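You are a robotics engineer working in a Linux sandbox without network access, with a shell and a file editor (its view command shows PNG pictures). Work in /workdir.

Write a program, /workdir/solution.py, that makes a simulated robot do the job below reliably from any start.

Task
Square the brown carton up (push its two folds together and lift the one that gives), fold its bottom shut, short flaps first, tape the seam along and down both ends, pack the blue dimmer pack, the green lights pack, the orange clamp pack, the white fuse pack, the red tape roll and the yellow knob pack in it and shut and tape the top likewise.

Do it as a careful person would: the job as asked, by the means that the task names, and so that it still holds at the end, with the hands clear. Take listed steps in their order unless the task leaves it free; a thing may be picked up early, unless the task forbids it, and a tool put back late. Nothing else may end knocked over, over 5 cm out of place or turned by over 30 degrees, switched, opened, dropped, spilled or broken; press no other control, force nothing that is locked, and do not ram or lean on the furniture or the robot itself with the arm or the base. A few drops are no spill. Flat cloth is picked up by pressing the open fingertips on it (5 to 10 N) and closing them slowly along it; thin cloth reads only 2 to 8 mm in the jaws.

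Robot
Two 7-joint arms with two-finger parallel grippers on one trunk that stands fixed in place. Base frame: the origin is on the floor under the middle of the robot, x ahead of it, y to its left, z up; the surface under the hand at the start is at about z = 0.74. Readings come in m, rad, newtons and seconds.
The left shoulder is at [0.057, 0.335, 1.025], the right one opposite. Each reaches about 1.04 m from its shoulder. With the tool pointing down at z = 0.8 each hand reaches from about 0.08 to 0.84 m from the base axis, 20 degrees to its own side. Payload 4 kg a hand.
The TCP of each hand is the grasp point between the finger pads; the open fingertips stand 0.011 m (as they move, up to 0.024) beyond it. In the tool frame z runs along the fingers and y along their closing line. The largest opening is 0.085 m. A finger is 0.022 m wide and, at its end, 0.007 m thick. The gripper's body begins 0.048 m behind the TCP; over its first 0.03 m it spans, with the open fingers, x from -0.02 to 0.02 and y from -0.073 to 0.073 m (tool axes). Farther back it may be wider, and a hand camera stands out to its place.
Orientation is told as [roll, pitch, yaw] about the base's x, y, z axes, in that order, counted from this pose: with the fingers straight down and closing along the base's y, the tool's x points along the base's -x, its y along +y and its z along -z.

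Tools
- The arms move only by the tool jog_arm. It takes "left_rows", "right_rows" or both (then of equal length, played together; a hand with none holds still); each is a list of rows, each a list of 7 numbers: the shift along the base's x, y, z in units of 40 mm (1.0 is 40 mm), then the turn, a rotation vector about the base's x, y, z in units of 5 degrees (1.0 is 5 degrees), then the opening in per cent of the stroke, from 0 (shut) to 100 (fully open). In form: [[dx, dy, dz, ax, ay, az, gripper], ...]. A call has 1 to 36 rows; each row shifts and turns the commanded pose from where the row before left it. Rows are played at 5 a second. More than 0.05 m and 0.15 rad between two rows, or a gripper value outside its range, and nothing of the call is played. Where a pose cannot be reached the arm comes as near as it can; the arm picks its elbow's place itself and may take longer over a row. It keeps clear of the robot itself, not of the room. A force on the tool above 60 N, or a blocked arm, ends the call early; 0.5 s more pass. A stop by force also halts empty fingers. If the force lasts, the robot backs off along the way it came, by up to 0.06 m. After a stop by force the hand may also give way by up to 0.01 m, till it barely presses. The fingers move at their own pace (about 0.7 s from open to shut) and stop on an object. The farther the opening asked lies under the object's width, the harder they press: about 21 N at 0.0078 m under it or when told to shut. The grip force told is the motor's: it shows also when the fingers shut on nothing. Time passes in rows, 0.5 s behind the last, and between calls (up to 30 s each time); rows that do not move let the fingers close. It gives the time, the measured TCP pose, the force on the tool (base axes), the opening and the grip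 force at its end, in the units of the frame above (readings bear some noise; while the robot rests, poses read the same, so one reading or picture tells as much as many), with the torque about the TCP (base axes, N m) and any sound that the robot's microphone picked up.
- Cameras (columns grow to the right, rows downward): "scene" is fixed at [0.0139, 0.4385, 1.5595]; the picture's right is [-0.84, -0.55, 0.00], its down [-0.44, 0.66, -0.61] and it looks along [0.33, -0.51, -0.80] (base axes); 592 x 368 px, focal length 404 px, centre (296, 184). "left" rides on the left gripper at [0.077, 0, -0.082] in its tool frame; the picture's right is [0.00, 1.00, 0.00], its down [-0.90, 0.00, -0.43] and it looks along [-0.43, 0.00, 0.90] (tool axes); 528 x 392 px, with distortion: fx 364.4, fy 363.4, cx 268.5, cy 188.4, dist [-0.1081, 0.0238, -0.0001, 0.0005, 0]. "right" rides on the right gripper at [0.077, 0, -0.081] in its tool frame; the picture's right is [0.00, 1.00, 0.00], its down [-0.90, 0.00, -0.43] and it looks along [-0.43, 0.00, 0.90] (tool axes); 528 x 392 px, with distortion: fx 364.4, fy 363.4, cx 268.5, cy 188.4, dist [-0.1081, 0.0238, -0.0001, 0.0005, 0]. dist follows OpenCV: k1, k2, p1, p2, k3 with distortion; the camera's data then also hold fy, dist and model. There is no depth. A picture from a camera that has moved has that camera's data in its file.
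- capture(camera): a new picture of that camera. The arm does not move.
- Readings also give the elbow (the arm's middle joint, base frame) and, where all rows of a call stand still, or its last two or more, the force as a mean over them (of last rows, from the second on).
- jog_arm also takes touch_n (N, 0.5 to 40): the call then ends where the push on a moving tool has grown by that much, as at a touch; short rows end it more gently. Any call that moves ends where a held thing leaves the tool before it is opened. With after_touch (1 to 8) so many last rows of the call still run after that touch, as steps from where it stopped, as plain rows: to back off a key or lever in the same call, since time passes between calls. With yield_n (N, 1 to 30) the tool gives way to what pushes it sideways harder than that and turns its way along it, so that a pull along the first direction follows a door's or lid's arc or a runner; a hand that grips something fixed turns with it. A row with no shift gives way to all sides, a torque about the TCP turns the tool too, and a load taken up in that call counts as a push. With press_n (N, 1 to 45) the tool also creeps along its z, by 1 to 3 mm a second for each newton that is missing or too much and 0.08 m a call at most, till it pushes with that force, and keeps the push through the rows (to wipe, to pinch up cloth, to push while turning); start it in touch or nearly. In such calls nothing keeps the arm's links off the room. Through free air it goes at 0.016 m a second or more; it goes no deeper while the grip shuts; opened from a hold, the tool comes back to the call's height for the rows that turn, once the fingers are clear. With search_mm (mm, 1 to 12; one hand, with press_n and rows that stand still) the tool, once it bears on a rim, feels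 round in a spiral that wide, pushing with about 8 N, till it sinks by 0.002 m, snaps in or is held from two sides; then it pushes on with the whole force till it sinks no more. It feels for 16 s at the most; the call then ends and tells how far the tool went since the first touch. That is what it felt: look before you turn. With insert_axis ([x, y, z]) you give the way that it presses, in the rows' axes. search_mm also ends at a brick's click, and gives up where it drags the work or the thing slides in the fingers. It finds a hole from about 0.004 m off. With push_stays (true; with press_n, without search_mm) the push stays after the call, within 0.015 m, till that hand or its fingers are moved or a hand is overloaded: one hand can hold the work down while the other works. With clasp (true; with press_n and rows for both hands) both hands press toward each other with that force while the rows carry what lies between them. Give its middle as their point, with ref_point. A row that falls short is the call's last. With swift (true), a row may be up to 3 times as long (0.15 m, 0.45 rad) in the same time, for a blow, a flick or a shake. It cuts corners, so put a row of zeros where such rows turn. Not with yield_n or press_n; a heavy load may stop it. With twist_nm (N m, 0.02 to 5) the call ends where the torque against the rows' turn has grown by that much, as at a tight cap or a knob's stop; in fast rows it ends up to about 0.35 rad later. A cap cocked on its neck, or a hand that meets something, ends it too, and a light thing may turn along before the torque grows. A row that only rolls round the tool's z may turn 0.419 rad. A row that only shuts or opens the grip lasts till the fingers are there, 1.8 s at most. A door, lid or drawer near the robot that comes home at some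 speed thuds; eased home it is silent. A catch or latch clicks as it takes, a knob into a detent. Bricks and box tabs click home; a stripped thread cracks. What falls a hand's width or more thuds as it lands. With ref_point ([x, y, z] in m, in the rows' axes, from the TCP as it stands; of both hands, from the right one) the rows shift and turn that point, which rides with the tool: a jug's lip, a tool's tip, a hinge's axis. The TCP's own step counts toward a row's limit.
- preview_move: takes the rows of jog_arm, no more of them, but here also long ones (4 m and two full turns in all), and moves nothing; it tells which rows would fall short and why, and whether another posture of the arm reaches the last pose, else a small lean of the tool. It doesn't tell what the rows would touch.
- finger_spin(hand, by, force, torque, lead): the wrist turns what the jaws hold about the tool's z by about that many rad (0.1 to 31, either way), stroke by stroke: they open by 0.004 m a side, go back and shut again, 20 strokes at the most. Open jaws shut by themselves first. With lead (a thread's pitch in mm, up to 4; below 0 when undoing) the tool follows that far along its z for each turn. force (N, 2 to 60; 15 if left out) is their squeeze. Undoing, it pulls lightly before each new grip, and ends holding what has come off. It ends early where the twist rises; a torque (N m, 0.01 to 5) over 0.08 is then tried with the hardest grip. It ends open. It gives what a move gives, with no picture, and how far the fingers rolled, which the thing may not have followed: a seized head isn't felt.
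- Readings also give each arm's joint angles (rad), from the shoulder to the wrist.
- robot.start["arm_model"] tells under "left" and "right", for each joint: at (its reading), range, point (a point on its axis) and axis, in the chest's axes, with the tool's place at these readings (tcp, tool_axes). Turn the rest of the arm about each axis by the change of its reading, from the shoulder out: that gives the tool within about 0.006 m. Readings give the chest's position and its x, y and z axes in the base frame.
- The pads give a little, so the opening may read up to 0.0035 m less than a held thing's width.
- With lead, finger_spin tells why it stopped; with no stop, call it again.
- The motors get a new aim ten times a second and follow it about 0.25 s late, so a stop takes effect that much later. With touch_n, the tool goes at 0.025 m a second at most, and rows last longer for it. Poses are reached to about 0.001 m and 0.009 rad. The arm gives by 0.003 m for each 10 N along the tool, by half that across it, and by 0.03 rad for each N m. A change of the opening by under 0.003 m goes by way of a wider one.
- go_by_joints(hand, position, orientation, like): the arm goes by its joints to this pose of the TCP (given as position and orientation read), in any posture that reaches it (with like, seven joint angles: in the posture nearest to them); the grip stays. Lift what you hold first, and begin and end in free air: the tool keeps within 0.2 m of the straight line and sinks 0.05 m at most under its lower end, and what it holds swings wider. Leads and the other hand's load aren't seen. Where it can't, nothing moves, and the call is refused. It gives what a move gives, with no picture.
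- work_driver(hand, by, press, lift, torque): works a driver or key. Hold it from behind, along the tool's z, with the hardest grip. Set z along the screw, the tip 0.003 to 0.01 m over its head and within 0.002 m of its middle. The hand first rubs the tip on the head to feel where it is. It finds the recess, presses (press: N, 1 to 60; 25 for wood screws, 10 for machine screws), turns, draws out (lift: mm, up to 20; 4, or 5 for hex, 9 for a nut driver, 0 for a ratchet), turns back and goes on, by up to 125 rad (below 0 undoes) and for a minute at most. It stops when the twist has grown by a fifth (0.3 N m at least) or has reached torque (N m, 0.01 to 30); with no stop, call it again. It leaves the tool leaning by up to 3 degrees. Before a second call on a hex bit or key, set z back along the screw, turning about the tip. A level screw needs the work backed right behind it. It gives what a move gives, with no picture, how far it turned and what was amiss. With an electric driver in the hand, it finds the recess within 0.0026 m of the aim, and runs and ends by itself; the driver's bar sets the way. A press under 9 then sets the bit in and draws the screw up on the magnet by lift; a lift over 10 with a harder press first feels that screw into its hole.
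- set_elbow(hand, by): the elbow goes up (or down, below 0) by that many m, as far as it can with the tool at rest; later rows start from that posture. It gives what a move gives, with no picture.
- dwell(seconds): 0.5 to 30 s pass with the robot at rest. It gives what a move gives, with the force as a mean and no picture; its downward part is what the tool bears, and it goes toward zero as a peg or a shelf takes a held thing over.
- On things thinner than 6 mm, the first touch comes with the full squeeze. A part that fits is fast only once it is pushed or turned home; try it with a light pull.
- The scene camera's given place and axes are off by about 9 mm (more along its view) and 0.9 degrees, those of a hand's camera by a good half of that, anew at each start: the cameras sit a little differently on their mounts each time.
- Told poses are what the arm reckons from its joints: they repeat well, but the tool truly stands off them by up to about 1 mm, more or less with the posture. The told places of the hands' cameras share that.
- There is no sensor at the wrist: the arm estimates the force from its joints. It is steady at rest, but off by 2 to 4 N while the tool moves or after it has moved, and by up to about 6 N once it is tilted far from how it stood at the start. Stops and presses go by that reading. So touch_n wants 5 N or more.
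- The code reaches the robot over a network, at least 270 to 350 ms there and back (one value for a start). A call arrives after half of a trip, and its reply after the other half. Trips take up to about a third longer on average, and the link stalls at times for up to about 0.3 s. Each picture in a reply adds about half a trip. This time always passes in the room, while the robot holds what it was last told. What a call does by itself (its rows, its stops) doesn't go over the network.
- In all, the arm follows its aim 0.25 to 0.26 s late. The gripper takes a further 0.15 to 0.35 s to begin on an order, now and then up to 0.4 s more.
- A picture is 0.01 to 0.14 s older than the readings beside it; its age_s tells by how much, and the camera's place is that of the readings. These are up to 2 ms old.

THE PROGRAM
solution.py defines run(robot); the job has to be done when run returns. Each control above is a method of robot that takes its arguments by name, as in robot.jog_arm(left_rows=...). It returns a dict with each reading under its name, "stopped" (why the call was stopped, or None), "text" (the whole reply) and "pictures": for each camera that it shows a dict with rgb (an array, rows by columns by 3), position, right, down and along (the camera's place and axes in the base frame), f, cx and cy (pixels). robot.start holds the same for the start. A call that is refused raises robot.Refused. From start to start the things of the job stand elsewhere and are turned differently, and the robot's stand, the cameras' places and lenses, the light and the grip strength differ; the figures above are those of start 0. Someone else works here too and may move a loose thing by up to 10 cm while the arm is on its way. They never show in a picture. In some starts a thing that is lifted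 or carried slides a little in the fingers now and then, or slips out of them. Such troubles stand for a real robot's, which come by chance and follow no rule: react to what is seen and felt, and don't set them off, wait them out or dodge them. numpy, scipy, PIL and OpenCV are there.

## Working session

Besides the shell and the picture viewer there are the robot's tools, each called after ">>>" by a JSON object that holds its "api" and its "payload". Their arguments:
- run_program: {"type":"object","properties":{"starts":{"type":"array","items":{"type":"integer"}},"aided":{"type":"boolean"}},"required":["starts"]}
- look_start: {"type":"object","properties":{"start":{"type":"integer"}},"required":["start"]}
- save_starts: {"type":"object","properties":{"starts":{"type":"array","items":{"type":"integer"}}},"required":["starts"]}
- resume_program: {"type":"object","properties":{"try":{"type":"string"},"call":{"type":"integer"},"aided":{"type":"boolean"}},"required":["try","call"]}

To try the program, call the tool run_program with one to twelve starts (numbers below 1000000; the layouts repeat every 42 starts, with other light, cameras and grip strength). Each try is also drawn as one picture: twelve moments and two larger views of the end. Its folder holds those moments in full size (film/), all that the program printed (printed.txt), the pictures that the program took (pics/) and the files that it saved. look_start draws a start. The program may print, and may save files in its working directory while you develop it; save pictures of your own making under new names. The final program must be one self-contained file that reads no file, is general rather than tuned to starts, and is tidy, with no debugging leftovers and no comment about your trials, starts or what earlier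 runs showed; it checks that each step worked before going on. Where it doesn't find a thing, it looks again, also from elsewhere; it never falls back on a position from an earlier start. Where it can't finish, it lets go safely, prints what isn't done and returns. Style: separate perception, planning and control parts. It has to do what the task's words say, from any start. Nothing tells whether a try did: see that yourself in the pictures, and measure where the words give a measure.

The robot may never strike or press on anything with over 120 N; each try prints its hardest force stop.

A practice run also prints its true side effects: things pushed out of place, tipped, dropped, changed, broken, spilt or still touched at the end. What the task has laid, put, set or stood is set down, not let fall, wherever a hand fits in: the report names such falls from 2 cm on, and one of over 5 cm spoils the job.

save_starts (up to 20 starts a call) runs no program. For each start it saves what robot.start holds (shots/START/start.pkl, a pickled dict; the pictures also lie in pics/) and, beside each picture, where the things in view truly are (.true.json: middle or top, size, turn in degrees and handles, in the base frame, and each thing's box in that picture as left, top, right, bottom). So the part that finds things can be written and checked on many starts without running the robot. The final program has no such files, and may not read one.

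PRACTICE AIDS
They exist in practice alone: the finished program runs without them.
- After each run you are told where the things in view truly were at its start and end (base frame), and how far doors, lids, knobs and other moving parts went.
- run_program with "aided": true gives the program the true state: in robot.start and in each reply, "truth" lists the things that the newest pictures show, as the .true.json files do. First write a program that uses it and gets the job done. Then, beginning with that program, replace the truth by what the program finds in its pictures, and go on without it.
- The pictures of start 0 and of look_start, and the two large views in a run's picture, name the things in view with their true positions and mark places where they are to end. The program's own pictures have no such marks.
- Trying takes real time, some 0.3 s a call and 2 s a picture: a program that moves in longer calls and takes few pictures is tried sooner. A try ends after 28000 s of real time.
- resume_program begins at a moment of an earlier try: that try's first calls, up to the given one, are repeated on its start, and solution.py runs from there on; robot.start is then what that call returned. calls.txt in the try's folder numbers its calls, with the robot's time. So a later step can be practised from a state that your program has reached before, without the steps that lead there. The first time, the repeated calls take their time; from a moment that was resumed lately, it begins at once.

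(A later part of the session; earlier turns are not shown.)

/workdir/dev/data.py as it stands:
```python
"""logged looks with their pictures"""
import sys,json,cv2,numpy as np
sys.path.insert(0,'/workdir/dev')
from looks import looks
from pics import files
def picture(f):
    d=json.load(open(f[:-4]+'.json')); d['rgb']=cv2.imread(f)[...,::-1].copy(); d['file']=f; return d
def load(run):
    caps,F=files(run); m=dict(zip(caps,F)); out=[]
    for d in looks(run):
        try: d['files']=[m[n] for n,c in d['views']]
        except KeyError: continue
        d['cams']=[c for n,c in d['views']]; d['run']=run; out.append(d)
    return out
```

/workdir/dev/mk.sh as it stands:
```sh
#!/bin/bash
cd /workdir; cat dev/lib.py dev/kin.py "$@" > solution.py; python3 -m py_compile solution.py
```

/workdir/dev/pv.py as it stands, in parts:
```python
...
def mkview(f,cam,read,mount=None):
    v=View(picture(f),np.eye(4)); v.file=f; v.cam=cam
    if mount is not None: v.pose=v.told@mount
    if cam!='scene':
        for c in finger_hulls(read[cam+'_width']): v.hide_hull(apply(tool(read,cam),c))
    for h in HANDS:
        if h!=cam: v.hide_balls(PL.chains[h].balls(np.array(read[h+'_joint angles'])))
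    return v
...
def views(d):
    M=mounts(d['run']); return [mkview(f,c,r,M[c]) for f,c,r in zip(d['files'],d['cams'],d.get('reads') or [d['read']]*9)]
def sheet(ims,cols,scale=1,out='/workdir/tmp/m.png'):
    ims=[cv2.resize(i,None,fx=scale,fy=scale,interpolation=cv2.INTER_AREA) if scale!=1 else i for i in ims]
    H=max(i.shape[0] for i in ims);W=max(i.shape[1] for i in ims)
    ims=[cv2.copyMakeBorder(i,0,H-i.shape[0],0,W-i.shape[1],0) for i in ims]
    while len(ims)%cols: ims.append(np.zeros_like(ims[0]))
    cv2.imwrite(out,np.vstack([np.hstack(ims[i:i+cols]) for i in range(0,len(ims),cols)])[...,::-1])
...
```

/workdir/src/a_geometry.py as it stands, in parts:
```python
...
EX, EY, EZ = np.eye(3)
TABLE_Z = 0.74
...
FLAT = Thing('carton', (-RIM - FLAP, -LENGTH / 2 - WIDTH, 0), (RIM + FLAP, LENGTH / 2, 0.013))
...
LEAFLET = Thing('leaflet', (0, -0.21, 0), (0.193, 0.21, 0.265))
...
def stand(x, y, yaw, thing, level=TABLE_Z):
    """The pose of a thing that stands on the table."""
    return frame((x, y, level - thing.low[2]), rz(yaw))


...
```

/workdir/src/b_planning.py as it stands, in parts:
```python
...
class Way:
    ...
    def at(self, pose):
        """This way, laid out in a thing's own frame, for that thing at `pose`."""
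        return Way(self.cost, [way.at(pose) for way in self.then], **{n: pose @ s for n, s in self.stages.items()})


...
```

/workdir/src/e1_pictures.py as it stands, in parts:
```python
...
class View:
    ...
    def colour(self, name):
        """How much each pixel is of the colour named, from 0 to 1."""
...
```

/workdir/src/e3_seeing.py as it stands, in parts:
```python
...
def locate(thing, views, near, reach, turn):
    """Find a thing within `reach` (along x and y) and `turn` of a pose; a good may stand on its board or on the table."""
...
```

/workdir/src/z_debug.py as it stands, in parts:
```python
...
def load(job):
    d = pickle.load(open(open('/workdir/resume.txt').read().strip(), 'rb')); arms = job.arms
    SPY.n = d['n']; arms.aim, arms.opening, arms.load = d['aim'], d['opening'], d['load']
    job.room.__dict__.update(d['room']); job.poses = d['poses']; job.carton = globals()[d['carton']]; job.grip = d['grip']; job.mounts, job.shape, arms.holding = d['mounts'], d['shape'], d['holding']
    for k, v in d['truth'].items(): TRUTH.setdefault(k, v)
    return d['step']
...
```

>>> {"api": "run_program", "payload": {"starts": [44,45,46,47,48,49,50,51], "aided": true}}

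```text
start 44: the program did not end by itself; ended at 34 s after 19 calls; force stops 0; side effects: none; picture: runs/051_start44/film.png
truly, at the start (base frame, m): brown carton middle [0.528, -0.142, 0.742], turned -86.0 degrees; blue dimmer pack middle [0.577, 0.14, 0.771], turned -87.0 degrees; brown carton inside top [0.483, -0.145, 0.813], turned -86.0 degrees; green lights pack middle [0.578, 0.034, 0.771], turned -91.0 degrees; orange clamp pack middle [0.477, 0.138, 0.766], turned -92.0 degrees; white fuse pack middle [0.478, 0.032, 0.762], turned -85.0 degrees; red tape roll middle [0.379, 0.137, 0.76], turned -89.0 degrees; yellow knob pack middle [0.38, 0.031, 0.765], turned -93.0 degrees; brown carton back wall middle [0.537, -0.281, 0.751], turned to 178.0 degrees (shut 90.0, open 0.0); brown carton back bottom flap middle [0.451, -0.287, 0.751], turned to 0.0 degrees (shut 90.0, open 0.0); goods board middle [0.478, 0.086, 0.745], turned -89.0 degrees; brown carton back top flap middle [0.623, -0.275, 0.751], turned to 0.0 degrees (shut 90.0, open 0.0); carton leaflet middle [0.77, -0.262, 0.873], turned -94.0 degrees; brown carton front bottom flap middle [0.442, -0.147, 0.742], turned to 0.0 degrees (shut 90.0, open 0.0); brown carton left wall middle [0.526, -0.112, 0.748], turned to 2.0 degrees (shut 90.0, open 0.0); brown carton left bottom flap middle [0.444, -0.117, 0.748], turned to 0.0 degrees (shut 90.0, open 0.0)
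truly, at the end (base frame, m): brown carton middle [0.528, -0.142, 0.742], turned -86.0 degrees; blue dimmer pack middle [0.577, 0.14, 0.771], turned -87.0 degrees; brown carton inside top [0.483, -0.145, 0.813], turned -86.0 degrees; green lights pack middle [0.578, 0.034, 0.771], turned -91.0 degrees; orange clamp pack middle [0.477, 0.138, 0.766], turned -92.0 degrees; white fuse pack middle [0.478, 0.032, 0.762], turned -85.0 degrees; red tape roll middle [0.379, 0.137, 0.76], turned -89.0 degrees; yellow knob pack middle [0.38, 0.031, 0.765], turned -93.0 degrees; goods board middle [0.478, 0.086, 0.745], turned -89.0 degrees; brown carton right bottom flap middle [0.457, -0.317, 0.744], turned to -0.0 degrees (shut 90.0, open 0.0); brown carton back bottom flap middle [0.451, -0.287, 0.751], turned to 0.0 degrees (shut 90.0, open 0.0); brown carton left bottom flap middle [0.444, -0.117, 0.748], turned to 0.0 degrees (shut 90.0, open 0.0); brown carton back wall middle [0.537, -0.281, 0.751], turned to 178.0 degrees (shut 90.0, open 0.0); brown carton front bottom flap middle [0.442, -0.147, 0.742], turned to 0.0 degrees (shut 90.0, open 0.0); blue tape gun middle [0.514, -0.598, 0.769], turned 15.0 degrees; brown carton left wall middle [0.526, -0.112, 0.748], turned to 2.0 degrees (shut 90.0, open 0.0)
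truly, parts that move: brown carton back wall turns from 90 (shut) to 0 (open) degrees: 178 at the start, 178 to 178 on the way, 178 at the end; brown carton back bottom flap turns from 90 (shut) to 0 (open) degrees: 0 at the start, 0 to 0 on the way, 0 at the end; brown carton back top flap turns from 90 (shut) to 0 (open) degrees: 0 at the start, 0 to 0 on the way, 0 at the end; brown carton front bottom flap turns from 90 (shut) to 0 (open) degrees: 0 at the start, 0 to 0 on the way, 0 at the end; brown carton left wall turns from 90 (shut) to 0 (open) degrees: 2 at the start, 2 to 2 on the way, 2 at the end; brown carton left bottom flap turns from 90 (shut) to 0 (open) degrees: 0 at the start, 0 to 0 on the way, 0 at the end; brown carton left top flap turns from 90 (shut) to 0 (open) degrees: 0 at the start, 0 to 0 on the way, 0 at the end; brown carton right top flap turns from 90 (shut) to 0 (open) degrees: -0 at the start, -0 to -0 on the way, -0 at the end

start 45: the program did not end by itself; ended at 55 s after 21 calls; force stops 0; side effects: none; picture: runs/051_start45/film.png
truly, at the start (base frame, m): brown carton middle [0.474, -0.268, 0.742], turned -102.0 degrees; blue dimmer pack middle [0.664, 0.049, 0.771], turned -87.0 degrees; brown carton inside top [0.43, -0.259, 0.813], turned -102.0 degrees; green lights pack middle [0.666, -0.057, 0.771], turned -91.0 degrees; orange clamp pack middle [0.564, 0.047, 0.766], turned -92.0 degrees; white fuse pack middle [0.566, -0.059, 0.762], turned -85.0 degrees; red tape roll middle [0.466, 0.045, 0.76], turned -89.0 degrees; yellow knob pack middle [0.468, -0.061, 0.765], turned -93.0 degrees; goods board middle [0.565, -0.005, 0.745], turned -89.0 degrees; brown carton back wall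 middle [0.445, -0.405, 0.751], turned to 178.0 degrees (shut 90.0, open 0.0); brown carton back top flap middle [0.53, -0.423, 0.751], turned to 0.0 degrees (shut 90.0, open 0.0); grey laundry basket middle [0.73, 0.225, 0.785], turned -180.0 degrees; blue t-shirt middle [0.752, 0.234, 0.788], its own corners (two of the hem, then the upper outer ends) [[0.744, 0.328, 0.748], [0.771, 0.223, 0.746], [0.623, 0.314, 0.756], [0.812, 0.303, 0.745]], the middle of its top edge [0.72, 0.123, 0.748], 12% lying open; brown carton back bottom flap middle [0.361, -0.388, 0.751], turned to 0.0 degrees (shut 90.0, open 0.0); brown carton front top flap middle [0.558, -0.286, 0.742], turned to 0.0 degrees (shut 90.0, open 0.0); brown carton left wall middle [0.48, -0.239, 0.748], turned to 2.0 degrees (shut 90.0, open 0.0)
truly, at the end (base frame, m): brown carton middle [0.474, -0.268, 0.742], turned -102.0 degrees; blue dimmer pack middle [0.664, 0.049, 0.771], turned -87.0 degrees; brown carton inside top [0.43, -0.259, 0.813], turned -102.0 degrees; green lights pack middle [0.666, -0.057, 0.771], turned -91.0 degrees; orange clamp pack middle [0.564, 0.047, 0.766], turned -92.0 degrees; white fuse pack middle [0.566, -0.059, 0.762], turned -85.0 degrees; red tape roll middle [0.466, 0.045, 0.76], turned -89.0 degrees; yellow knob pack middle [0.468, -0.061, 0.765], turned -93.0 degrees; goods board middle [0.565, -0.005, 0.745], turned -89.0 degrees; grey laundry basket middle [0.73, 0.225, 0.785], turned -180.0 degrees; blue t-shirt middle [0.752, 0.234, 0.788], its own corners (two of the hem, then the upper outer ends) [[0.744, 0.328, 0.748], [0.771, 0.223, 0.746], [0.623, 0.314, 0.756], [0.812, 0.303, 0.745]], the middle of its top edge [0.72, 0.123, 0.748], 12% lying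 open; brown carton right bottom flap middle [0.359, -0.418, 0.744], turned to -0.0 degrees (shut 90.0, open 0.0); brown carton back bottom flap middle [0.361, -0.388, 0.751], turned to 0.0 degrees (shut 90.0, open 0.0); brown carton right wall middle [0.439, -0.435, 0.744], turned to 2.0 degrees (shut 90.0, open 0.0); brown carton back wall middle [0.445, -0.405, 0.751], turned to 178.0 degrees (shut 90.0, open 0.0); brown carton left wall middle [0.48, -0.239, 0.748], turned to 2.0 degrees (shut 90.0, open 0.0)
truly, parts that move: brown carton back wall turns from 90 (shut) to 0 (open) degrees: 178 at the start, 178 to 178 on the way, 178 at the end; brown carton back top flap turns from 90 (shut) to 0 (open) degrees: 0 at the start, 0 to 0 on the way, 0 at the end; brown carton back bottom flap turns from 90 (shut) to 0 (open) degrees: 0 at the start, 0 to 0 on the way, 0 at the end; brown carton front top flap turns from 90 (shut) to 0 (open) degrees: 0 at the start, 0 to 0 on the way, 0 at the end; brown carton left wall turns from 90 (shut) to 0 (open) degrees: 2 at the start, 2 to 2 on the way, 2 at the end; brown carton front bottom flap turns from 90 (shut) to 0 (open) degrees: 0 at the start, 0 to 0 on the way, 0 at the end; brown carton left bottom flap turns from 90 (shut) to 0 (open) degrees: 0 at the start, 0 to 0 on the way, 0 at the end; brown carton left top flap turns from 90 (shut) to 0 (open) degrees: 0 at the start, 0 to 0 on the way, 0 at the end

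start 46: the simulator could not run this start; take another

start 47: the program did not end by itself; ended at 66 s after 20 calls; force stops 0; side effects: none; picture: runs/051_start47/film.png
truly, at the start (base frame, m): brown carton middle [0.35, -0.188, 0.742], turned -97.0 degrees; blue dimmer pack middle [0.49, 0.142, 0.771], turned -88.0 degrees; brown carton inside top [0.306, -0.182, 0.813], turned -97.0 degrees; green lights pack middle [0.49, 0.036, 0.771], turned -92.0 degrees; orange clamp pack middle [0.39, 0.142, 0.766], turned -93.0 degrees; white fuse pack middle [0.39, 0.036, 0.762], turned -86.0 degrees; red tape roll middle [0.292, 0.142, 0.76], turned -90.0 degrees; yellow knob pack middle [0.292, 0.036, 0.765], turned -94.0 degrees; carton leaflet middle [0.669, -0.265, 0.873], turned -93.0 degrees; goods board middle [0.39, 0.09, 0.745], turned -90.0 degrees; brown carton back top flap middle [0.418, -0.338, 0.751], turned to 0.0 degrees (shut 90.0, open 0.0); blue t-shirt middle [0.652, 0.333, 0.788], its own corners (two of the hem, then the upper outer ends) [[0.644, 0.428, 0.748], [0.671, 0.323, 0.746], [0.523, 0.414, 0.756], [0.712, 0.403, 0.745]], the middle of its top edge [0.62, 0.223, 0.748], 12% lying open; grey laundry basket middle [0.63, 0.325, 0.785], turned -180.0 degrees; brown carton front top flap middle [0.436, -0.199, 0.742], turned to 0.0 degrees (shut 90.0, open 0.0); brown carton left top flap middle [0.436, -0.169, 0.748], turned to 0.0 degrees (shut 90.0, open 0.0); brown carton back wall middle [0.332, -0.327, 0.751], turned to 178.0 degrees (shut 90.0, open 0.0)
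truly, at the end (base frame, m): brown carton middle [0.35, -0.188, 0.742], turned -97.0 degrees; blue dimmer pack middle [0.49, 0.142, 0.771], turned -88.0 degrees; brown carton inside top [0.306, -0.182, 0.813], turned -97.0 degrees; green lights pack middle [0.49, 0.036, 0.771], turned -92.0 degrees; orange clamp pack middle [0.39, 0.142, 0.766], turned -93.0 degrees; white fuse pack middle [0.39, 0.036, 0.762], turned -86.0 degrees; red tape roll middle [0.292, 0.142, 0.76], turned -90.0 degrees; yellow knob pack middle [0.292, 0.036, 0.765], turned -94.0 degrees; brown carton back bottom flap middle [0.247, -0.316, 0.751], turned to 0.0 degrees (shut 90.0, open 0.0); brown carton back wall middle [0.332, -0.327, 0.751], turned to 178.0 degrees (shut 90.0, open 0.0); brown carton back top flap middle [0.418, -0.338, 0.751], turned to 0.0 degrees (shut 90.0, open 0.0); brown carton left wall middle [0.354, -0.158, 0.748], turned to 2.0 degrees (shut 90.0, open 0.0); brown carton front bottom flap middle [0.264, -0.177, 0.742], turned to 0.0 degrees (shut 90.0, open 0.0); brown carton left bottom flap middle [0.272, -0.148, 0.748], turned to 0.0 degrees (shut 90.0, open 0.0); brown carton front top flap middle [0.436, -0.199, 0.742], turned to 0.0 degrees (shut 90.0, open 0.0); brown carton left top flap middle [0.436, -0.169, 0.748], turned to 0.0 degrees (shut 90.0, open 0.0)
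truly, parts that move: brown carton back top flap turns from 90 (shut) to 0 (open) degrees: 0 at the start, 0 to 0 on the way, 0 at the end; brown carton front top flap turns from 90 (shut) to 0 (open) degrees: 0 at the start, 0 to 0 on the way, 0 at the end; brown carton left top flap turns from 90 (shut) to 0 (open) degrees: 0 at the start, 0 to 0 on the way, 0 at the end; brown carton back wall turns from 90 (shut) to 0 (open) degrees: 178 at the start, 178 to 178 on the way, 178 at the end; brown carton back bottom flap turns from 90 (shut) to 0 (open) degrees: 0 at the start, 0 to 0 on the way, 0 at the end; brown carton left bottom flap turns from 90 (shut) to 0 (open) degrees: 0 at the start, 0 to 0 on the way, 0 at the end; brown carton left wall turns from 90 (shut) to 0 (open) degrees: 2 at the start, 2 to 2 on the way, 2 at the end; brown carton front bottom flap turns from 90 (shut) to 0 (open) degrees: 0 at the start, 0 to 0 on the way, 0 at the end

start 48: the simulator could not run this start; take another

start 49: the program ran to its end; ended at 47 s after 23 calls; force stops 0; side effects: none; picture: runs/051_start49/film.png
truly, at the start (base frame, m): brown carton middle [0.385, -0.265, 0.742], turned -114.0 degrees; blue dimmer pack middle [0.371, 0.009, 0.771], turned 179.0 degrees; brown carton inside top [0.345, -0.247, 0.813], turned -114.0 degrees; green lights pack middle [0.265, 0.014, 0.771], turned 175.0 degrees; white fuse pack middle [0.271, 0.114, 0.762], turned -179.0 degrees; carton leaflet middle [0.667, -0.32, 0.873], turned -91.0 degrees; brown carton back top flap middle [0.406, -0.428, 0.751], turned to 0.0 degrees (shut 90.0, open 0.0); brown carton front top flap middle [0.464, -0.301, 0.742], turned to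 0.0 degrees (shut 90.0, open 0.0); brown carton left top flap middle [0.473, -0.272, 0.748], turned to 0.0 degrees (shut 90.0, open 0.0); brown carton back wall middle [0.327, -0.392, 0.751], turned to 178.0 degrees (shut 90.0, open 0.0); brown carton left wall middle [0.398, -0.238, 0.748], turned to 2.0 degrees (shut 90.0, open 0.0); blue tape gun middle [0.41, -0.649, 0.769], turned 14.0 degrees; blue t-shirt middle [0.652, 0.283, 0.788], its own corners (two of the hem, then the upper outer ends) [[0.644, 0.378, 0.748], [0.671, 0.273, 0.746], [0.523, 0.364, 0.756], [0.712, 0.353, 0.745]], the middle of its top edge [0.62, 0.173, 0.748], 12% lying open; brown carton back bottom flap middle [0.249, -0.357, 0.751], turned to 0.0 degrees (shut 90.0, open 0.0); grey laundry basket middle [0.63, 0.275, 0.785], turned -180.0 degrees; goods board middle [0.325, 0.112, 0.745], turned 177.0 degrees
truly, at the end (base frame, m): brown carton middle [0.385, -0.265, 0.742], turned -114.0 degrees; blue dimmer pack middle [0.371, 0.009, 0.771], turned 179.0 degrees; brown carton inside top [0.345, -0.247, 0.813], turned -114.0 degrees; green lights pack middle [0.265, 0.014, 0.771], turned 175.0 degrees; orange clamp pack middle [0.377, 0.109, 0.766], turned 174.0 degrees; white fuse pack middle [0.271, 0.114, 0.762], turned -179.0 degrees; yellow knob pack middle [0.276, 0.212, 0.765], turned 173.0 degrees; brown carton back top flap middle [0.406, -0.428, 0.751], turned to 0.0 degrees (shut 90.0, open 0.0); carton leaflet middle [0.667, -0.32, 0.873], turned -91.0 degrees; blue tape gun middle [0.41, -0.649, 0.769], turned 14.0 degrees; brown carton back wall middle [0.327, -0.392, 0.751], turned to 178.0 degrees (shut 90.0, open 0.0); brown carton front top flap middle [0.464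, -0.301, 0.742], turned to 0.0 degrees (shut 90.0, open 0.0); goods board middle [0.325, 0.112, 0.745], turned 177.0 degrees; brown carton left top flap middle [0.473, -0.272, 0.748], turned to 0.0 degrees (shut 90.0, open 0.0); brown carton left wall middle [0.398, -0.238, 0.748], turned to 2.0 degrees (shut 90.0, open 0.0); brown carton back bottom flap middle [0.249, -0.357, 0.751], turned to 0.0 degrees (shut 90.0, open 0.0)
truly, parts that move: brown carton back top flap turns from 90 (shut) to 0 (open) degrees: 0 at the start, 0 to 0 on the way, 0 at the end; brown carton front top flap turns from 90 (shut) to 0 (open) degrees: 0 at the start, 0 to 0 on the way, 0 at the end; brown carton left top flap turns from 90 (shut) to 0 (open) degrees: 0 at the start, 0 to 0 on the way, 0 at the end; brown carton back wall turns from 90 (shut) to 0 (open) degrees: 178 at the start, 178 to 178 on the way, 178 at the end; brown carton left wall turns from 90 (shut) to 0 (open) degrees: 2 at the start, 2 to 2 on the way, 2 at the end; brown carton back bottom flap turns from 90 (shut) to 0 (open) degrees: 0 at the start, 0 to 0 on the way, 0 at the end; brown carton front bottom flap turns from 90 (shut) to 0 (open) degrees: 0 at the start, 0 to 0 on the way, 0 at the end; brown carton left bottom flap turns from 90 (shut) to 0 (open) degrees: 0 at the start, 0 to 0 on the way, 0 at the end

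start 50: the program ran to its end; ended at 121 s after 44 calls; force stops 0; side effects: none; picture: runs/051_start50/film.png
truly, at the start (base frame, m): brown carton middle [0.39, -0.131, 0.742], turned -71.0 degrees; blue dimmer pack middle [0.454, 0.163, 0.771], turned -170.0 degrees; brown carton inside top [0.348, -0.146, 0.813], turned -71.0 degrees; green lights pack middle [0.349, 0.149, 0.771], turned -174.0 degrees; orange clamp pack middle [0.441, 0.262, 0.766], turned -175.0 degrees; red tape roll middle [0.427, 0.359, 0.76], turned -172.0 degrees; goods board middle [0.389, 0.255, 0.745], turned -172.0 degrees; brown carton left top flap middle [0.458, -0.075, 0.748], turned to 0.0 degrees (shut 90.0, open 0.0); brown carton left wall middle [0.381, -0.102, 0.748], turned to 2.0 degrees (shut 90.0, open 0.0); grey laundry basket middle [0.68, 0.375, 0.785], turned 180.0 degrees; blue t-shirt middle [0.703, 0.383, 0.788], its own corners (two of the hem, then the upper outer ends) [[0.694, 0.477, 0.748], [0.722, 0.373, 0.746], [0.573, 0.463, 0.756], [0.762, 0.452, 0.745]], the middle of its top edge [0.67, 0.272, 0.748], 12% lying open; brown carton front top flap middle [0.472, -0.103, 0.742], turned to 0.0 degrees (shut 90.0, open 0.0); brown carton back top flap middle [0.518, -0.235, 0.751], turned to 0.0 degrees (shut 90.0, open 0.0); brown carton back wall middle [0.436, -0.263, 0.751], turned to 178.0 degrees (shut 90.0, open 0.0); brown carton left bottom flap middle [0.303, -0.13, 0.748], turned to 0.0 degrees (shut 90.0, open 0.0); brown carton front bottom flap middle [0.309, -0.159, 0.742], turned to 0.0 degrees (shut 90.0, open 0.0)
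truly, at the end (base frame, m): brown carton middle [0.401, -0.156, 0.742], turned -83.0 degrees; blue dimmer pack middle [0.454, 0.163, 0.771], turned -170.0 degrees; brown carton inside top [0.357, -0.162, 0.813], turned -83.0 degrees; brown carton back wall middle [0.419, -0.295, 0.751], turned to 178.0 degrees (shut 90.0, open 0.0); brown carton back bottom flap middle [0.334, -0.306, 0.751], turned to 0.0 degrees (shut 90.0, open 0.0); brown carton left wall middle [0.397, -0.126, 0.748], turned to 2.0 degrees (shut 90.0, open 0.0); brown carton front bottom flap middle [0.316, -0.167, 0.742], turned to 0.1 degrees (shut 90.0, open 0.0); brown carton back top flap middle [0.505, -0.284, 0.751], turned to 0.0 degrees (shut 90.0, open 0.0); brown carton left bottom flap middle [0.316, -0.137, 0.748], turned to 0.0 degrees (shut 90.0, open 0.0); brown carton front top flap middle [0.487, -0.145, 0.742], turned to 0.1 degrees (shut 90.0, open 0.0); brown carton left top flap middle [0.479, -0.115, 0.748], turned to 0.0 degrees (shut 90.0, open 0.0); carton leaflet middle [0.705, -0.178, 0.873], turned -96.0 degrees; blue tape gun middle [0.463, -0.533, 0.769], turned 17.0 degrees
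truly, parts that move: brown carton left top flap turns from 90 (shut) to 0 (open) degrees: 0 at the start, 0 to 0 on the way, 0 at the end; brown carton left wall turns from 90 (shut) to 0 (open) degrees: 2 at the start, 2 to 2 on the way, 2 at the end; brown carton front top flap turns from 90 (shut) to 0 (open) degrees: 0 at the start, 0 to 0.1 on the way, 0.1 at the end; brown carton back top flap turns from 90 (shut) to 0 (open) degrees: 0 at the start, 0 to 0 on the way, 0 at the end; brown carton back wall turns from 90 (shut) to 0 (open) degrees: 178 at the start, 178 to 178 on the way, 178 at the end; brown carton left bottom flap turns from 90 (shut) to 0 (open) degrees: 0 at the start, 0 to 0 on the way, 0 at the end; brown carton front bottom flap turns from 90 (shut) to 0 (open) degrees: 0 at the start, 0 to 0.1 on the way, 0.1 at the end; brown carton back bottom flap turns from 90 (shut) to 0 (open) degrees: 0 at the start, 0 to 0 on the way, 0 at the end

start 51: the simulator could not run this start; take another
```

```bash
cd /workdir; free -m; cat /sys/fs/cgroup/memory.max /sys/fs/cgroup/memory.peak /sys/fs/cgroup/memory.events 2>/dev/null; for n in 44 45 47 49 50; do echo == $n; tail -n 22 runs/051_start$n/out.txt | cut -c1-170 | grep -v "pack\|pa l\|p l\|roll"; tail -3 runs/051_start$n/printed.txt; done; ls runs | tail
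```

```text
               total        used        free      shared  buff/cache   available
Mem:            3984         328        3642          13         233        3655
Swap:              0           0           0
== 44
[0 0s] STEP 0 find the things call 0 cpu 0 real 0
[7 9s] table 0.296 -0.792
[19 33s] mount 6 [-2.5 -5.4 -5.4] [-0.05 -0.02  0.14]
[19 33s] mount 6 [-0.9  4.   5.7] [ 0.17 -0.11 -0.03]
[19 33s] table 0.3 -0.798
[19 33s] find LEAFLET r [ 0.679 -0.255] -4 off 35 e0.34 c0.61 s0.54 
[19 33s] find FLAT r [ 0.529 -0.139] 4 off 65 e0.43 c0.95 s1.00 err [1.7 2.5 0.  0. ] 
[19 33s] find GUN r [ 0.668 -0.612] 15 off 79 e0.36 c0.56 s0.95 err [ 4.5 -2.3  0.   0.1] 
[19 33s] find GOODS_BOARD l [0.478 0.087] 1 off 117 e0.53 c0.65 s1.00 err [ 0.   1.   0.  -0.2] 
== 45
[0 0s] STEP 0 find the things call 0 cpu 0 real 0
[7 11s] table 0.296 -0.884
[19 34s] mount 6 [-5.6  3.   5.5] [ 0.07 -0.23 -0.03]
[19 34s] mount 6 [-6.   1.5  3.6] [-0.42 -0.32  0.27]
[19 34s] table 0.302 -0.892
[19 34s] find LEAFLET r [ 0.677 -0.335] -1 off 19 e0.36 c0.60 s0.55 err [ 6.2  0.5  0.  -0.7] 
[19 34s] find FLAT r [ 0.476 -0.269] -12 off 53 e0.45 c0.93 s0.99 err [ 2.3 -1.1  0.  -0.3] 
[19 34s] find GUN r [ 0.652 -0.731] -4 off 70 e0.44 c0.49 s1.00 err [ 2.4 -2.3  0.  -0.1] 
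[19 34s] find GOODS_BOARD l [ 0.567 -0.005] 1 off 196 e0.51 c0.64 s1.00 err [ 2.  -0.4  0.   0.3] 
== 47
[0 0s] STEP 0 find the things call 0 cpu 0 real 0
[7 12s] table 0.208 -0.792
[19 35s] mount 6 [ 3.8  3.  -6.3] [-0.37  0.17 -0.34]
[19 35s] mount 6 [-1.4  4.3  3.2] [ 0.12 -0.17 -0.27]
[19 35s] table 0.2 -0.798
[19 35s] find LEAFLET r [ 0.576 -0.261] -3 off 31 e0.38 c0.57 s0.55 err [ 4.2 -1.   0.   0.1] 
[19 35s] find FLAT r [ 0.349 -0.187] -7 off 64 e0.40 c1.00 s0.92 err [-1.3  1.1  0.   0.2] 
[19 35s] find GUN r [ 0.554 -0.651] -2 off 77 e0.43 c0.52 s0.99 err [-0.3 -4.6  0.  -0.7] 
[19 35s] find GOODS_BOARD l [0.389 0.09 ] 0 off 123 e0.48 c0.75 s1.00 err [-0.7  0.   0.   0.2] 
[19 35s] find green lights  l [0.488 0.037] -92 off 173 e0.37 c0.80 s1.00 err [-1.8  1.   0.   0.1] 
[19 35s] find orange clamp  l [0.389 0.142] -92 off 100 e0.49 c0.72 s1.00 err [-0.7 -0.3  0.   1.1] 
[19 35s] STEP 1 square the carton up call 19 cpu 27 real 104
== 49
[0 0s] STEP 0 find the things call 0 cpu 0 real 0
[7 12s] table 0.43 -0.838
[23 46s] mount 6 [-2.   3.2  1.7] [0.22 0.15 0.24]
[23 46s] mount 6 [-1.3  3.1  1.7] [-0.    0.17  0.14]
[23 46s] table 0.424 -0.842
[23 46s] NOT FOUND LEAFLET r [ 0.697 -0.344] -1 off 104 e0.21 c0.75 s0.59 err [126.7 -25.6   0.    0.2] 
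[23 46s]   plan search find 0.0s cost 100.0 []
[23 46s]   plan search find 0.1s cost 100.0 []
[23 46s] FAILED .approach([viewing(h, point, distance, yaw) for h in hands if h in self.free_hands()], opening=STROKE)
            ~~~~~~~~~~~~~^^^^^^^^^^^^^^^^^^^^^^^^^^^^^^^^^^^^^^^^^^^^^^^^^^^^^^^^^^^^^^^^^^^^^^^^^^^^^^^^^^^^^^^^^^^^^
  File "solution.py", line 1631, in approach
    self.park(*(hand for hand in self.free_hands() if hand not in busy))
    ~~~~~~~~~^^^^^^^^^^^^^^^^^^^^^^^^^^^^^^^^^^^^^^^^^^^^^^^^^^^^^^^^^^^
  File "solution.py", line 1625, in park
    self.arms.approach(parking(hand, place(self.box)), opening=STROKE)
                                           ^^^^^^^^
  File "solution.py", line 1610, in box
    return self.poses['carton']
           ~~~~~~~~~~^^^^^^^^^^
KeyError: 'carton'

== 50
[22 37s] find green lights  l [0.35  0.148] 5 off 117 e0.43 c0.72 s1.00 err [ 0.6 -0.9  0.  -0.8] 
[22 37s] find orange clamp  l [0.44  0.261] 6 off 55 e0.49 c0.67 s1.00 err [-1.1 -1.1  0.   0.9] 
[22 37s] STEP 1 square the carton up call 22 cpu 25 real 105
[24 68s] find FLAT l [ 0.391 -0.131] 19 off 3 e0.39 c0.97 s1.00 err [ 0.5 -0.1  0.  -0.5] 
[24 68s]   spot lay_ready 0.1s [ 0.4   -0.159] 0 0.0 [0.6 0. ]
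[26 74s] moved FLAT 4 e0.39 c1.37 s0.53 true [ 0.5 -0.1  0.  -0.5]
[27 78s] pressed L F[-2.  4. 12.] e[ 0. -1.  7.] w85.5 R F[ 0. -0.  1.] e[-0.  0.  0.] w85.3
[30 84s] find FLAT l [ 0.391 -0.153] 12 off 47 e0.41 c1.01 s0.96 err [-4.  -0.9  0.   0.1] 
[32 88s] find FLAT l [ 0.392 -0.153] 12 off 2 e0.39 c1.01 s0.97 err [-2.9 -0.8  0.  -0.2] 
[32 88s]   spot lay_ready 0.1s [ 0.4   -0.159] 0 0.0 [0.6 0. ]
[35 97s] pressed L F[-2.  3. 10.] e[ 0. -0.  7.] w85.5 R F[1. 0. 1.] e[-0. -0.  0.] w85.3
[38 104s] find FLAT l [ 0.396 -0.156] 9 off 31 e0.42 c0.99 s0.99 err [-3.8 -1.1  0.   0.2] 
[40 108s] find FLAT l [ 0.396 -0.156] 9 off 1 e0.41 c1.00 s0.99 err [-3.6 -1.2  0.   0.3] 
[40 108s]   spot lay_ready 0.1s [ 0.4   -0.159] 0 0.0 [0.6 0. ]
[43 118s] pressed L F[-2.  3. 13.] e[ 0. -1.  7.] w85.5 R F[2. 0. 2.] e[-0. -0.  0.] w85.3
[44 121s] FAILED (Trouble('the flat carton does not slide into place'), ['square_up', 'lay_ready'])
050_start19
050_start26
051_start44
051_start45
051_start46
051_start47
051_start48
051_start49
051_start50
051_start51
```

```bash
cd /workdir; cat > tmp/p13.py <<'E'
exec(open('/workdir/dev/pv.py').read())
import resource
ims=[]
for run in sys.argv[1:]:
  d=[d for d in load(run) if d['kind']=='bench'][0]
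  V=[mkview(f,c,r) for f,c,r in zip(d['files'],d['cams'],d['reads'])]
  places=np.arange(0.1,0.58,0.002); along=np.arange(-0.6,0.4,0.01)[:,None]*EY; points=places[:,None,None]*EX+along+EZ*TABLE_Z; tot=0
  for v in V:
    (i,ci),(o,co)=((v.at(v.colour('wood'),p),v.at(v.clear,p)) for p in (points+0.008*EX,points-0.008*EX))
    c=ndimage.uniform_filter1d(((i-o)*ci*co).sum(1),7); tot=tot+c; print(run,v.cam,places[c.argmax()].round(3),c.max().round())
    if run==sys.argv[1]: ims+=[v.rgb,np.uint8(255*np.dstack([v.colour('wood')]*3))]
  print([(places[j].round(3),tot[j].round()) for j in range(1,len(tot)-1) if tot[j]>10 and tot[j]==tot[max(0,j-8):j+8].max()])
sheet(ims,4,0.55)
d=[d for d in load('051_start50') if d['kind']=='find'][0]; V=views(d); locate(LEAFLET,V,d['near'],d['reach'],d['turn']); locate(FLAT,V,stand(.4,-.1,0,FLAT),(.12,.2),40)
print(resource.getrusage(0).ru_maxrss/1e3,'MB')
E
python3 tmp/p13.py 051_start49 051_start47 051_start50
```

```text
051_start49 left 0.43 19.0
051_start49 left 0.19 29.0
051_start49 right 0.278 2.0
051_start49 right 0.198 3.0
051_start49 scene 0.442 2.0
[(np.float64(0.19), np.float32(30.0)), (np.float64(0.43), np.float32(37.0))]
051_start47 left 0.538 15.0
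051_start47 left 0.208 55.0
051_start47 right 0.49 6.0
051_start47 right 0.514 3.0
051_start47 scene 0.18 14.0
[(np.float64(0.18), np.float32(15.0)), (np.float64(0.208), np.float32(56.0)), (np.float64(0.538), np.float32(14.0))]
051_start50 left 0.484 10.0
051_start50 left 0.252 34.0
051_start50 right 0.554 5.0
051_start50 right 0.252 4.0
051_start50 scene 0.478 9.0
[(np.float64(0.19), np.float32(15.0)), (np.float64(0.252), np.float32(38.0)), (np.float64(0.484), np.float32(14.0))]
682.024 MB
```

View /workdir/tmp/m.png

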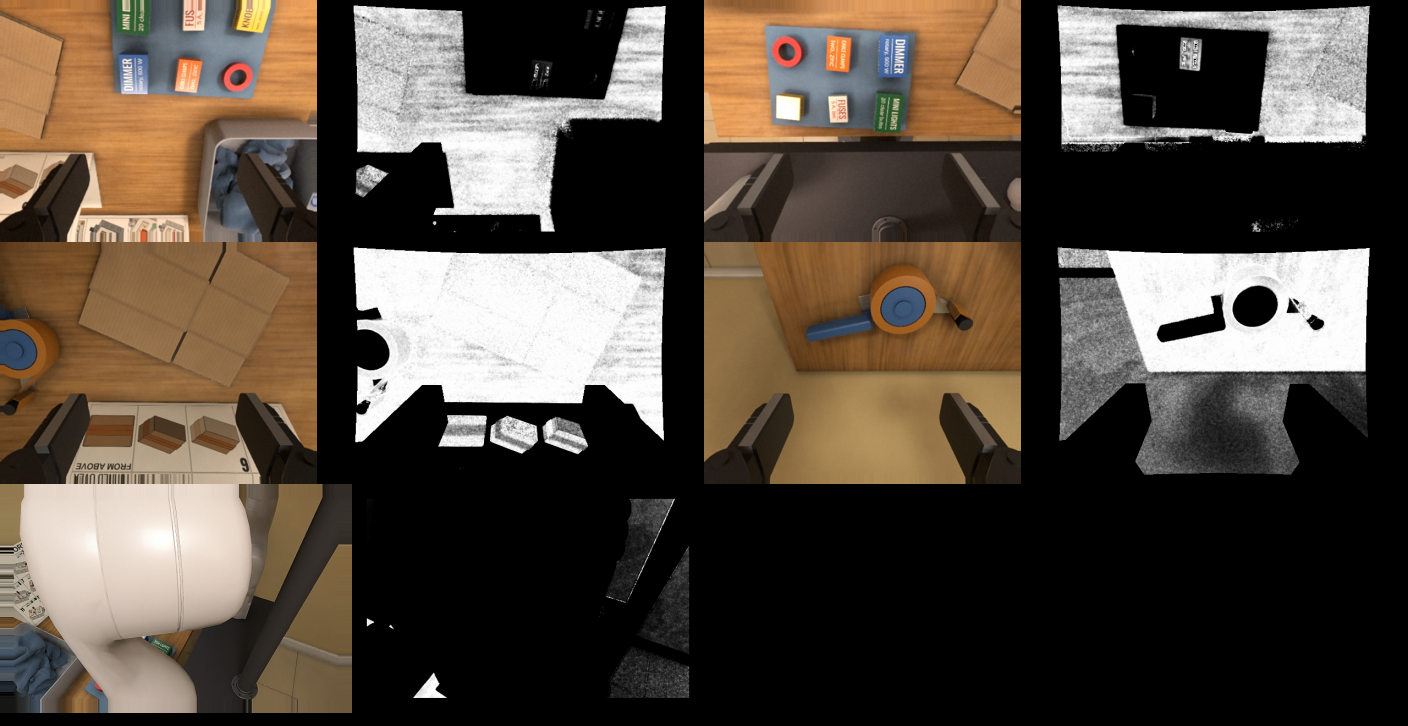

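```bash
cd /workdir; ls; wc -l src/*.py dev/*.py; cat mk.sh; free -m; nproc
```

```text
__pycache__
ck
dev
dry.sh
dryall.sh
mk.sh
old
pics
runs
shots
show.sh
solution.py
src
start0
tmp
   225 src/a_geometry.py
   391 src/b_planning.py
   307 src/c_moves.py
   178 src/d_control.py
   147 src/e1_pictures.py
   244 src/e2_models.py
    95 src/e3_seeing.py
   491 src/f_steps.py
    96 src/z_debug.py
     3 dev/base.py
    24 dev/cam.py
    14 dev/data.py
    19 dev/e1.py
    40 dev/e2.py
    49 dev/e3.py
    43 dev/e4.py
    21 dev/e5.py
    12 dev/gun.py
   106 dev/kin.py
    16 dev/layouts.py
    97 dev/lib.py
    13 dev/log.py
     6 dev/looks.py
    42 dev/mock.py
     9 dev/off.py
    44 dev/off2.py
    12 dev/pics.py
    47 dev/pv.py
   110 dev/stub.py
    43 dev/x0.py
    13 dev/x1.py
    24 dev/x10.py
    43 dev/x11.py
    43 dev/x12.py
    45 dev/x13.py
    30 dev/x14.py
    31 dev/x15.py
    21 dev/x2.py
    19 dev/x3.py
    29 dev/x4.py
    42 dev/x5.py
    22 dev/x6.py
    11 dev/x7.py
    38 dev/x8.py
    35 dev/x9.py
  3390 total
#!/bin/bash
# builds the development solution
cd /workdir; cat src/[a-d]_*.py src/e[0-9]_*.py src/f_steps.py dev/stub.py src/z_debug.py > solution.py; python3 -m py_compile solution.py
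               total        used        free      shared  buff/cache   available
Mem:            3984         341        3525          13         336        3643
Swap:              0           0           0
2
```

```bash
cd /workdir; cat src/a_geometry.py
```

```text
"""Square up a flat carton, shut and tape its bottom, pack six goods, shut and tape its top.

Parts: geometry, planning (kinematics, room, posture choice), control (the two arms),
perception (what the cameras show) and the steps of the job.
Lengths are in metres, angles in degrees; poses are 4 x 4 matrices in the base frame.
"""
import copy
import functools
import itertools
import re
from collections import namedtuple

import cv2
import numpy as np
from scipy import ndimage, optimize
from scipy.spatial.transform import Rotation

# ---------------------------------------------------------------- geometry

HANDS = ('left', 'right')
SIDE = {'left': 1, 'right': -1}
OTHER = {'left': 'right', 'right': 'left'}
DOWN = np.diag([-1.0, 1.0, -1.0])   # tool axes with the fingers straight down
EX, EY, EZ = np.eye(3)
TABLE_Z = 0.74
STROKE = 0.085                      # largest opening of a gripper
FINGER = 0.011                      # half the width of a finger

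inverse = np.linalg.inv
norm = np.linalg.norm


class Trouble(Exception):
    """A step did not work."""


class Lost(Trouble):
    """A hand does not hold what it should."""


def vec(*values):
    return np.array(values, float)


def unit(v):
    return v / norm(v)


def sin(a):
    return np.sin(np.radians(a))


def cos(a):
    return np.cos(np.radians(a))


def atan2(y, x):
    return np.degrees(np.arctan2(y, x))


def wrap(a, period=360):
    return (a + period / 2) % period - period / 2


def about(axis, a):
    return Rotation.from_rotvec(np.radians(a) * axis).as_matrix()


def rx(a):
    return about(EX, a)


def ry(a):
    return about(EY, a)


def rz(a):
    return about(EZ, a)


def frame(p=(0, 0, 0), R=np.eye(3)):
    M = np.eye(4)
    M[:3, :3], M[:3, 3] = R, p
    return M


def place(M):
    return M[:3, 3]


def yaw_of(M):
    return atan2(M[1, 0], M[0, 0])


def apply(M, points):
    return np.asarray(points, float) @ M[:3, :3].T + M[:3, 3]


def shifted(M, step):
    return frame(step) @ M


def raised(M, by):
    return shifted(M, (0, 0, by))


def with_point(point, R, offset):
    """The pose with axes R whose own point `offset` lies at `point`."""
    return frame(np.asarray(point, float) - R @ np.asarray(offset, float), R)


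def axes_from(z, x):
    """Axes with the given z, and x as near to the given one as can be."""
    z = unit(np.asarray(z, float))
    x = unit(x - z * (x @ z))
    return np.column_stack([x, np.cross(z, x), z])


def turn_between(A, B):
    """Rotation vector (rad) from pose A to pose B."""
    return Rotation.from_matrix(B[:3, :3] @ A[:3, :3].T).as_rotvec()


def blend(A, B, share):
    R = Rotation.from_rotvec(turn_between(A, B) * share).as_matrix() @ A[:3, :3]
    return frame(place(A) + (place(B) - place(A)) * share, R)


def pieces(A, B, step, turn):
    """How many pieces of at most `step` m and `turn` rad lead from A to B."""
    return max(1, int(np.ceil(max(norm(place(B) - place(A)) / step, norm(turn_between(A, B)) / turn) - 1e-6)))


def refine(*paths, step=0.04, turn=0.16):
    """Paths of equal length, cut into short pieces together."""
    fine = [[path[0]] for path in paths]
    for i in range(1, len(paths[0])):
        n = max(pieces(path[i - 1], path[i], step, turn) for path in paths)
        for path, out in zip(paths, fine):
            out += [blend(path[i - 1], path[i], (j + 1) / n) for j in range(n)]
    return fine


def tip_depth(opening):
    """How far the fingertips stand beyond the TCP at this opening."""
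    return float(np.interp(opening, (0, 0.02, 0.045, 0.065, STROKE), (0.024, 0.0235, 0.021, 0.017, 0.011)))



# ---------------------------------------------------------------- the things

LENGTH, WIDTH, HEIGHT = 0.2, 0.14, 0.101    # the carton, between its creases
CARD = 0.0035
FLAP = 0.07
RIM = HEIGHT / 2                            # these four count from the carton's middle
TOP = RIM + CARD / 2
END = LENGTH / 2 + CARD
FLOOR = 0.0055 - RIM
TAPE = 0.048                                # width of the tape
ROLLER = 0.012                              # radius of the tape gun's roller
HANDLE = 0.022                              # thickness of its handle
GUN_HALF = 0.029                            # half the gun's thickness
BOARD = 0.011                               # thickness of the board under the goods
LEAN = 30                                   # of the leaflet, which stands behind the carton


class Thing:
    """A thing, or one state of it, and the block that it fills in its own frame."""

    def __init__(self, name, low, high):
        self.name, self.low, self.high = name, vec(*low), vec(*high)
        self.middle, self.size = (self.low + self.high) / 2, self.high - self.low
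        self.corners = np.array(list(itertools.product(*zip(low, high))))


class Carton(Thing):
    """The squared carton: whether its lower end is shut, and how far the flaps of its upper end are folded in."""

    def __init__(self, shut, short, long):
        below, above = 0.002 if shut else FLAP, max(CARD, FLAP * cos(long))
        super().__init__('carton', (-END, -WIDTH / 2 - CARD, -RIM - below), (END, WIDTH / 2 + CARD, RIM + above))
        self.shut, self.short, self.long = shut, short, long


class Good(Thing):
    """A good, and its place in the carton: how far along the seam, and how high over the floor."""

    def __init__(self, name, size, along, base):
        super().__init__(name, -vec(*size) / 2, vec(*size) / 2)
        self.along, self.base = along, base


FLAT = Thing('carton', (-RIM - FLAP, -LENGTH / 2 - WIDTH, 0), (RIM + FLAP, LENGTH / 2, 0.013))
LYING, TUBE = Carton(False, 0, 0), Carton(False, 0, 0)
BOTTOM_BEGUN, BOTTOM_FOLDED, BOTTOM_TAPED = Carton(False, 90, 0), Carton(False, 90, 48), Carton(False, 90, 90)
OPEN, TOP_BEGUN, TOP_FOLDED, TOP_TAPED = Carton(True, 0, 0), Carton(True, 61, 0), Carton(True, 80, 48), Carton(True, 90, 90)
GUN = Thing('tape gun', (-0.295, -0.012, -GUN_HALF), (0.012, 0.113, GUN_HALF))
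GOODS_BOARD = Thing('goods board', (-0.145, -0.1, 0), (0.145, 0.1, BOARD))
LEAFLET = Thing('leaflet', (0, -0.21, 0), (0.193, 0.21, 0.265))
GOODS = (Good('blue dimmer pack', (0.072, 0.05, 0.04), -0.044, 0),
         Good('green lights pack', (0.076, 0.052, 0.04), 0.046, 0),
         Good('orange clamp pack', (0.06, 0.042, 0.03), -0.06, 0.04),
         Good('white fuse pack', (0.054, 0.036, 0.022), 0.003, 0.04),
         Good('red tape roll', (0.054, 0.054, 0.019), 0.003, 0.062),
         Good('yellow knob pack', (0.046, 0.046, 0.028), 0.061, 0.04))


def stand(x, y, yaw, thing, level=TABLE_Z):
    """The pose of a thing that stands on the table."""
    return frame((x, y, level - thing.low[2]), rz(yaw))


def offset(A, B, reach=0.12):
    """How far a thing's points, up to `reach` from its middle, lie apart at two poses."""
    return norm(place(A) - place(B)) + reach * norm(turn_between(A, B))


def distance_of(thing, A, B):
    """The same for a thing's ends; a roll's turn does not count."""
    return offset(A, B, 0 if 'roll' in thing.name else thing.size.max() / 2)


def outside(thing, pose, point):
    """How far a point lies outside a thing."""
    return norm(np.maximum(np.abs(apply(inverse(pose), point) - thing.middle) - thing.size / 2, 0))
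```

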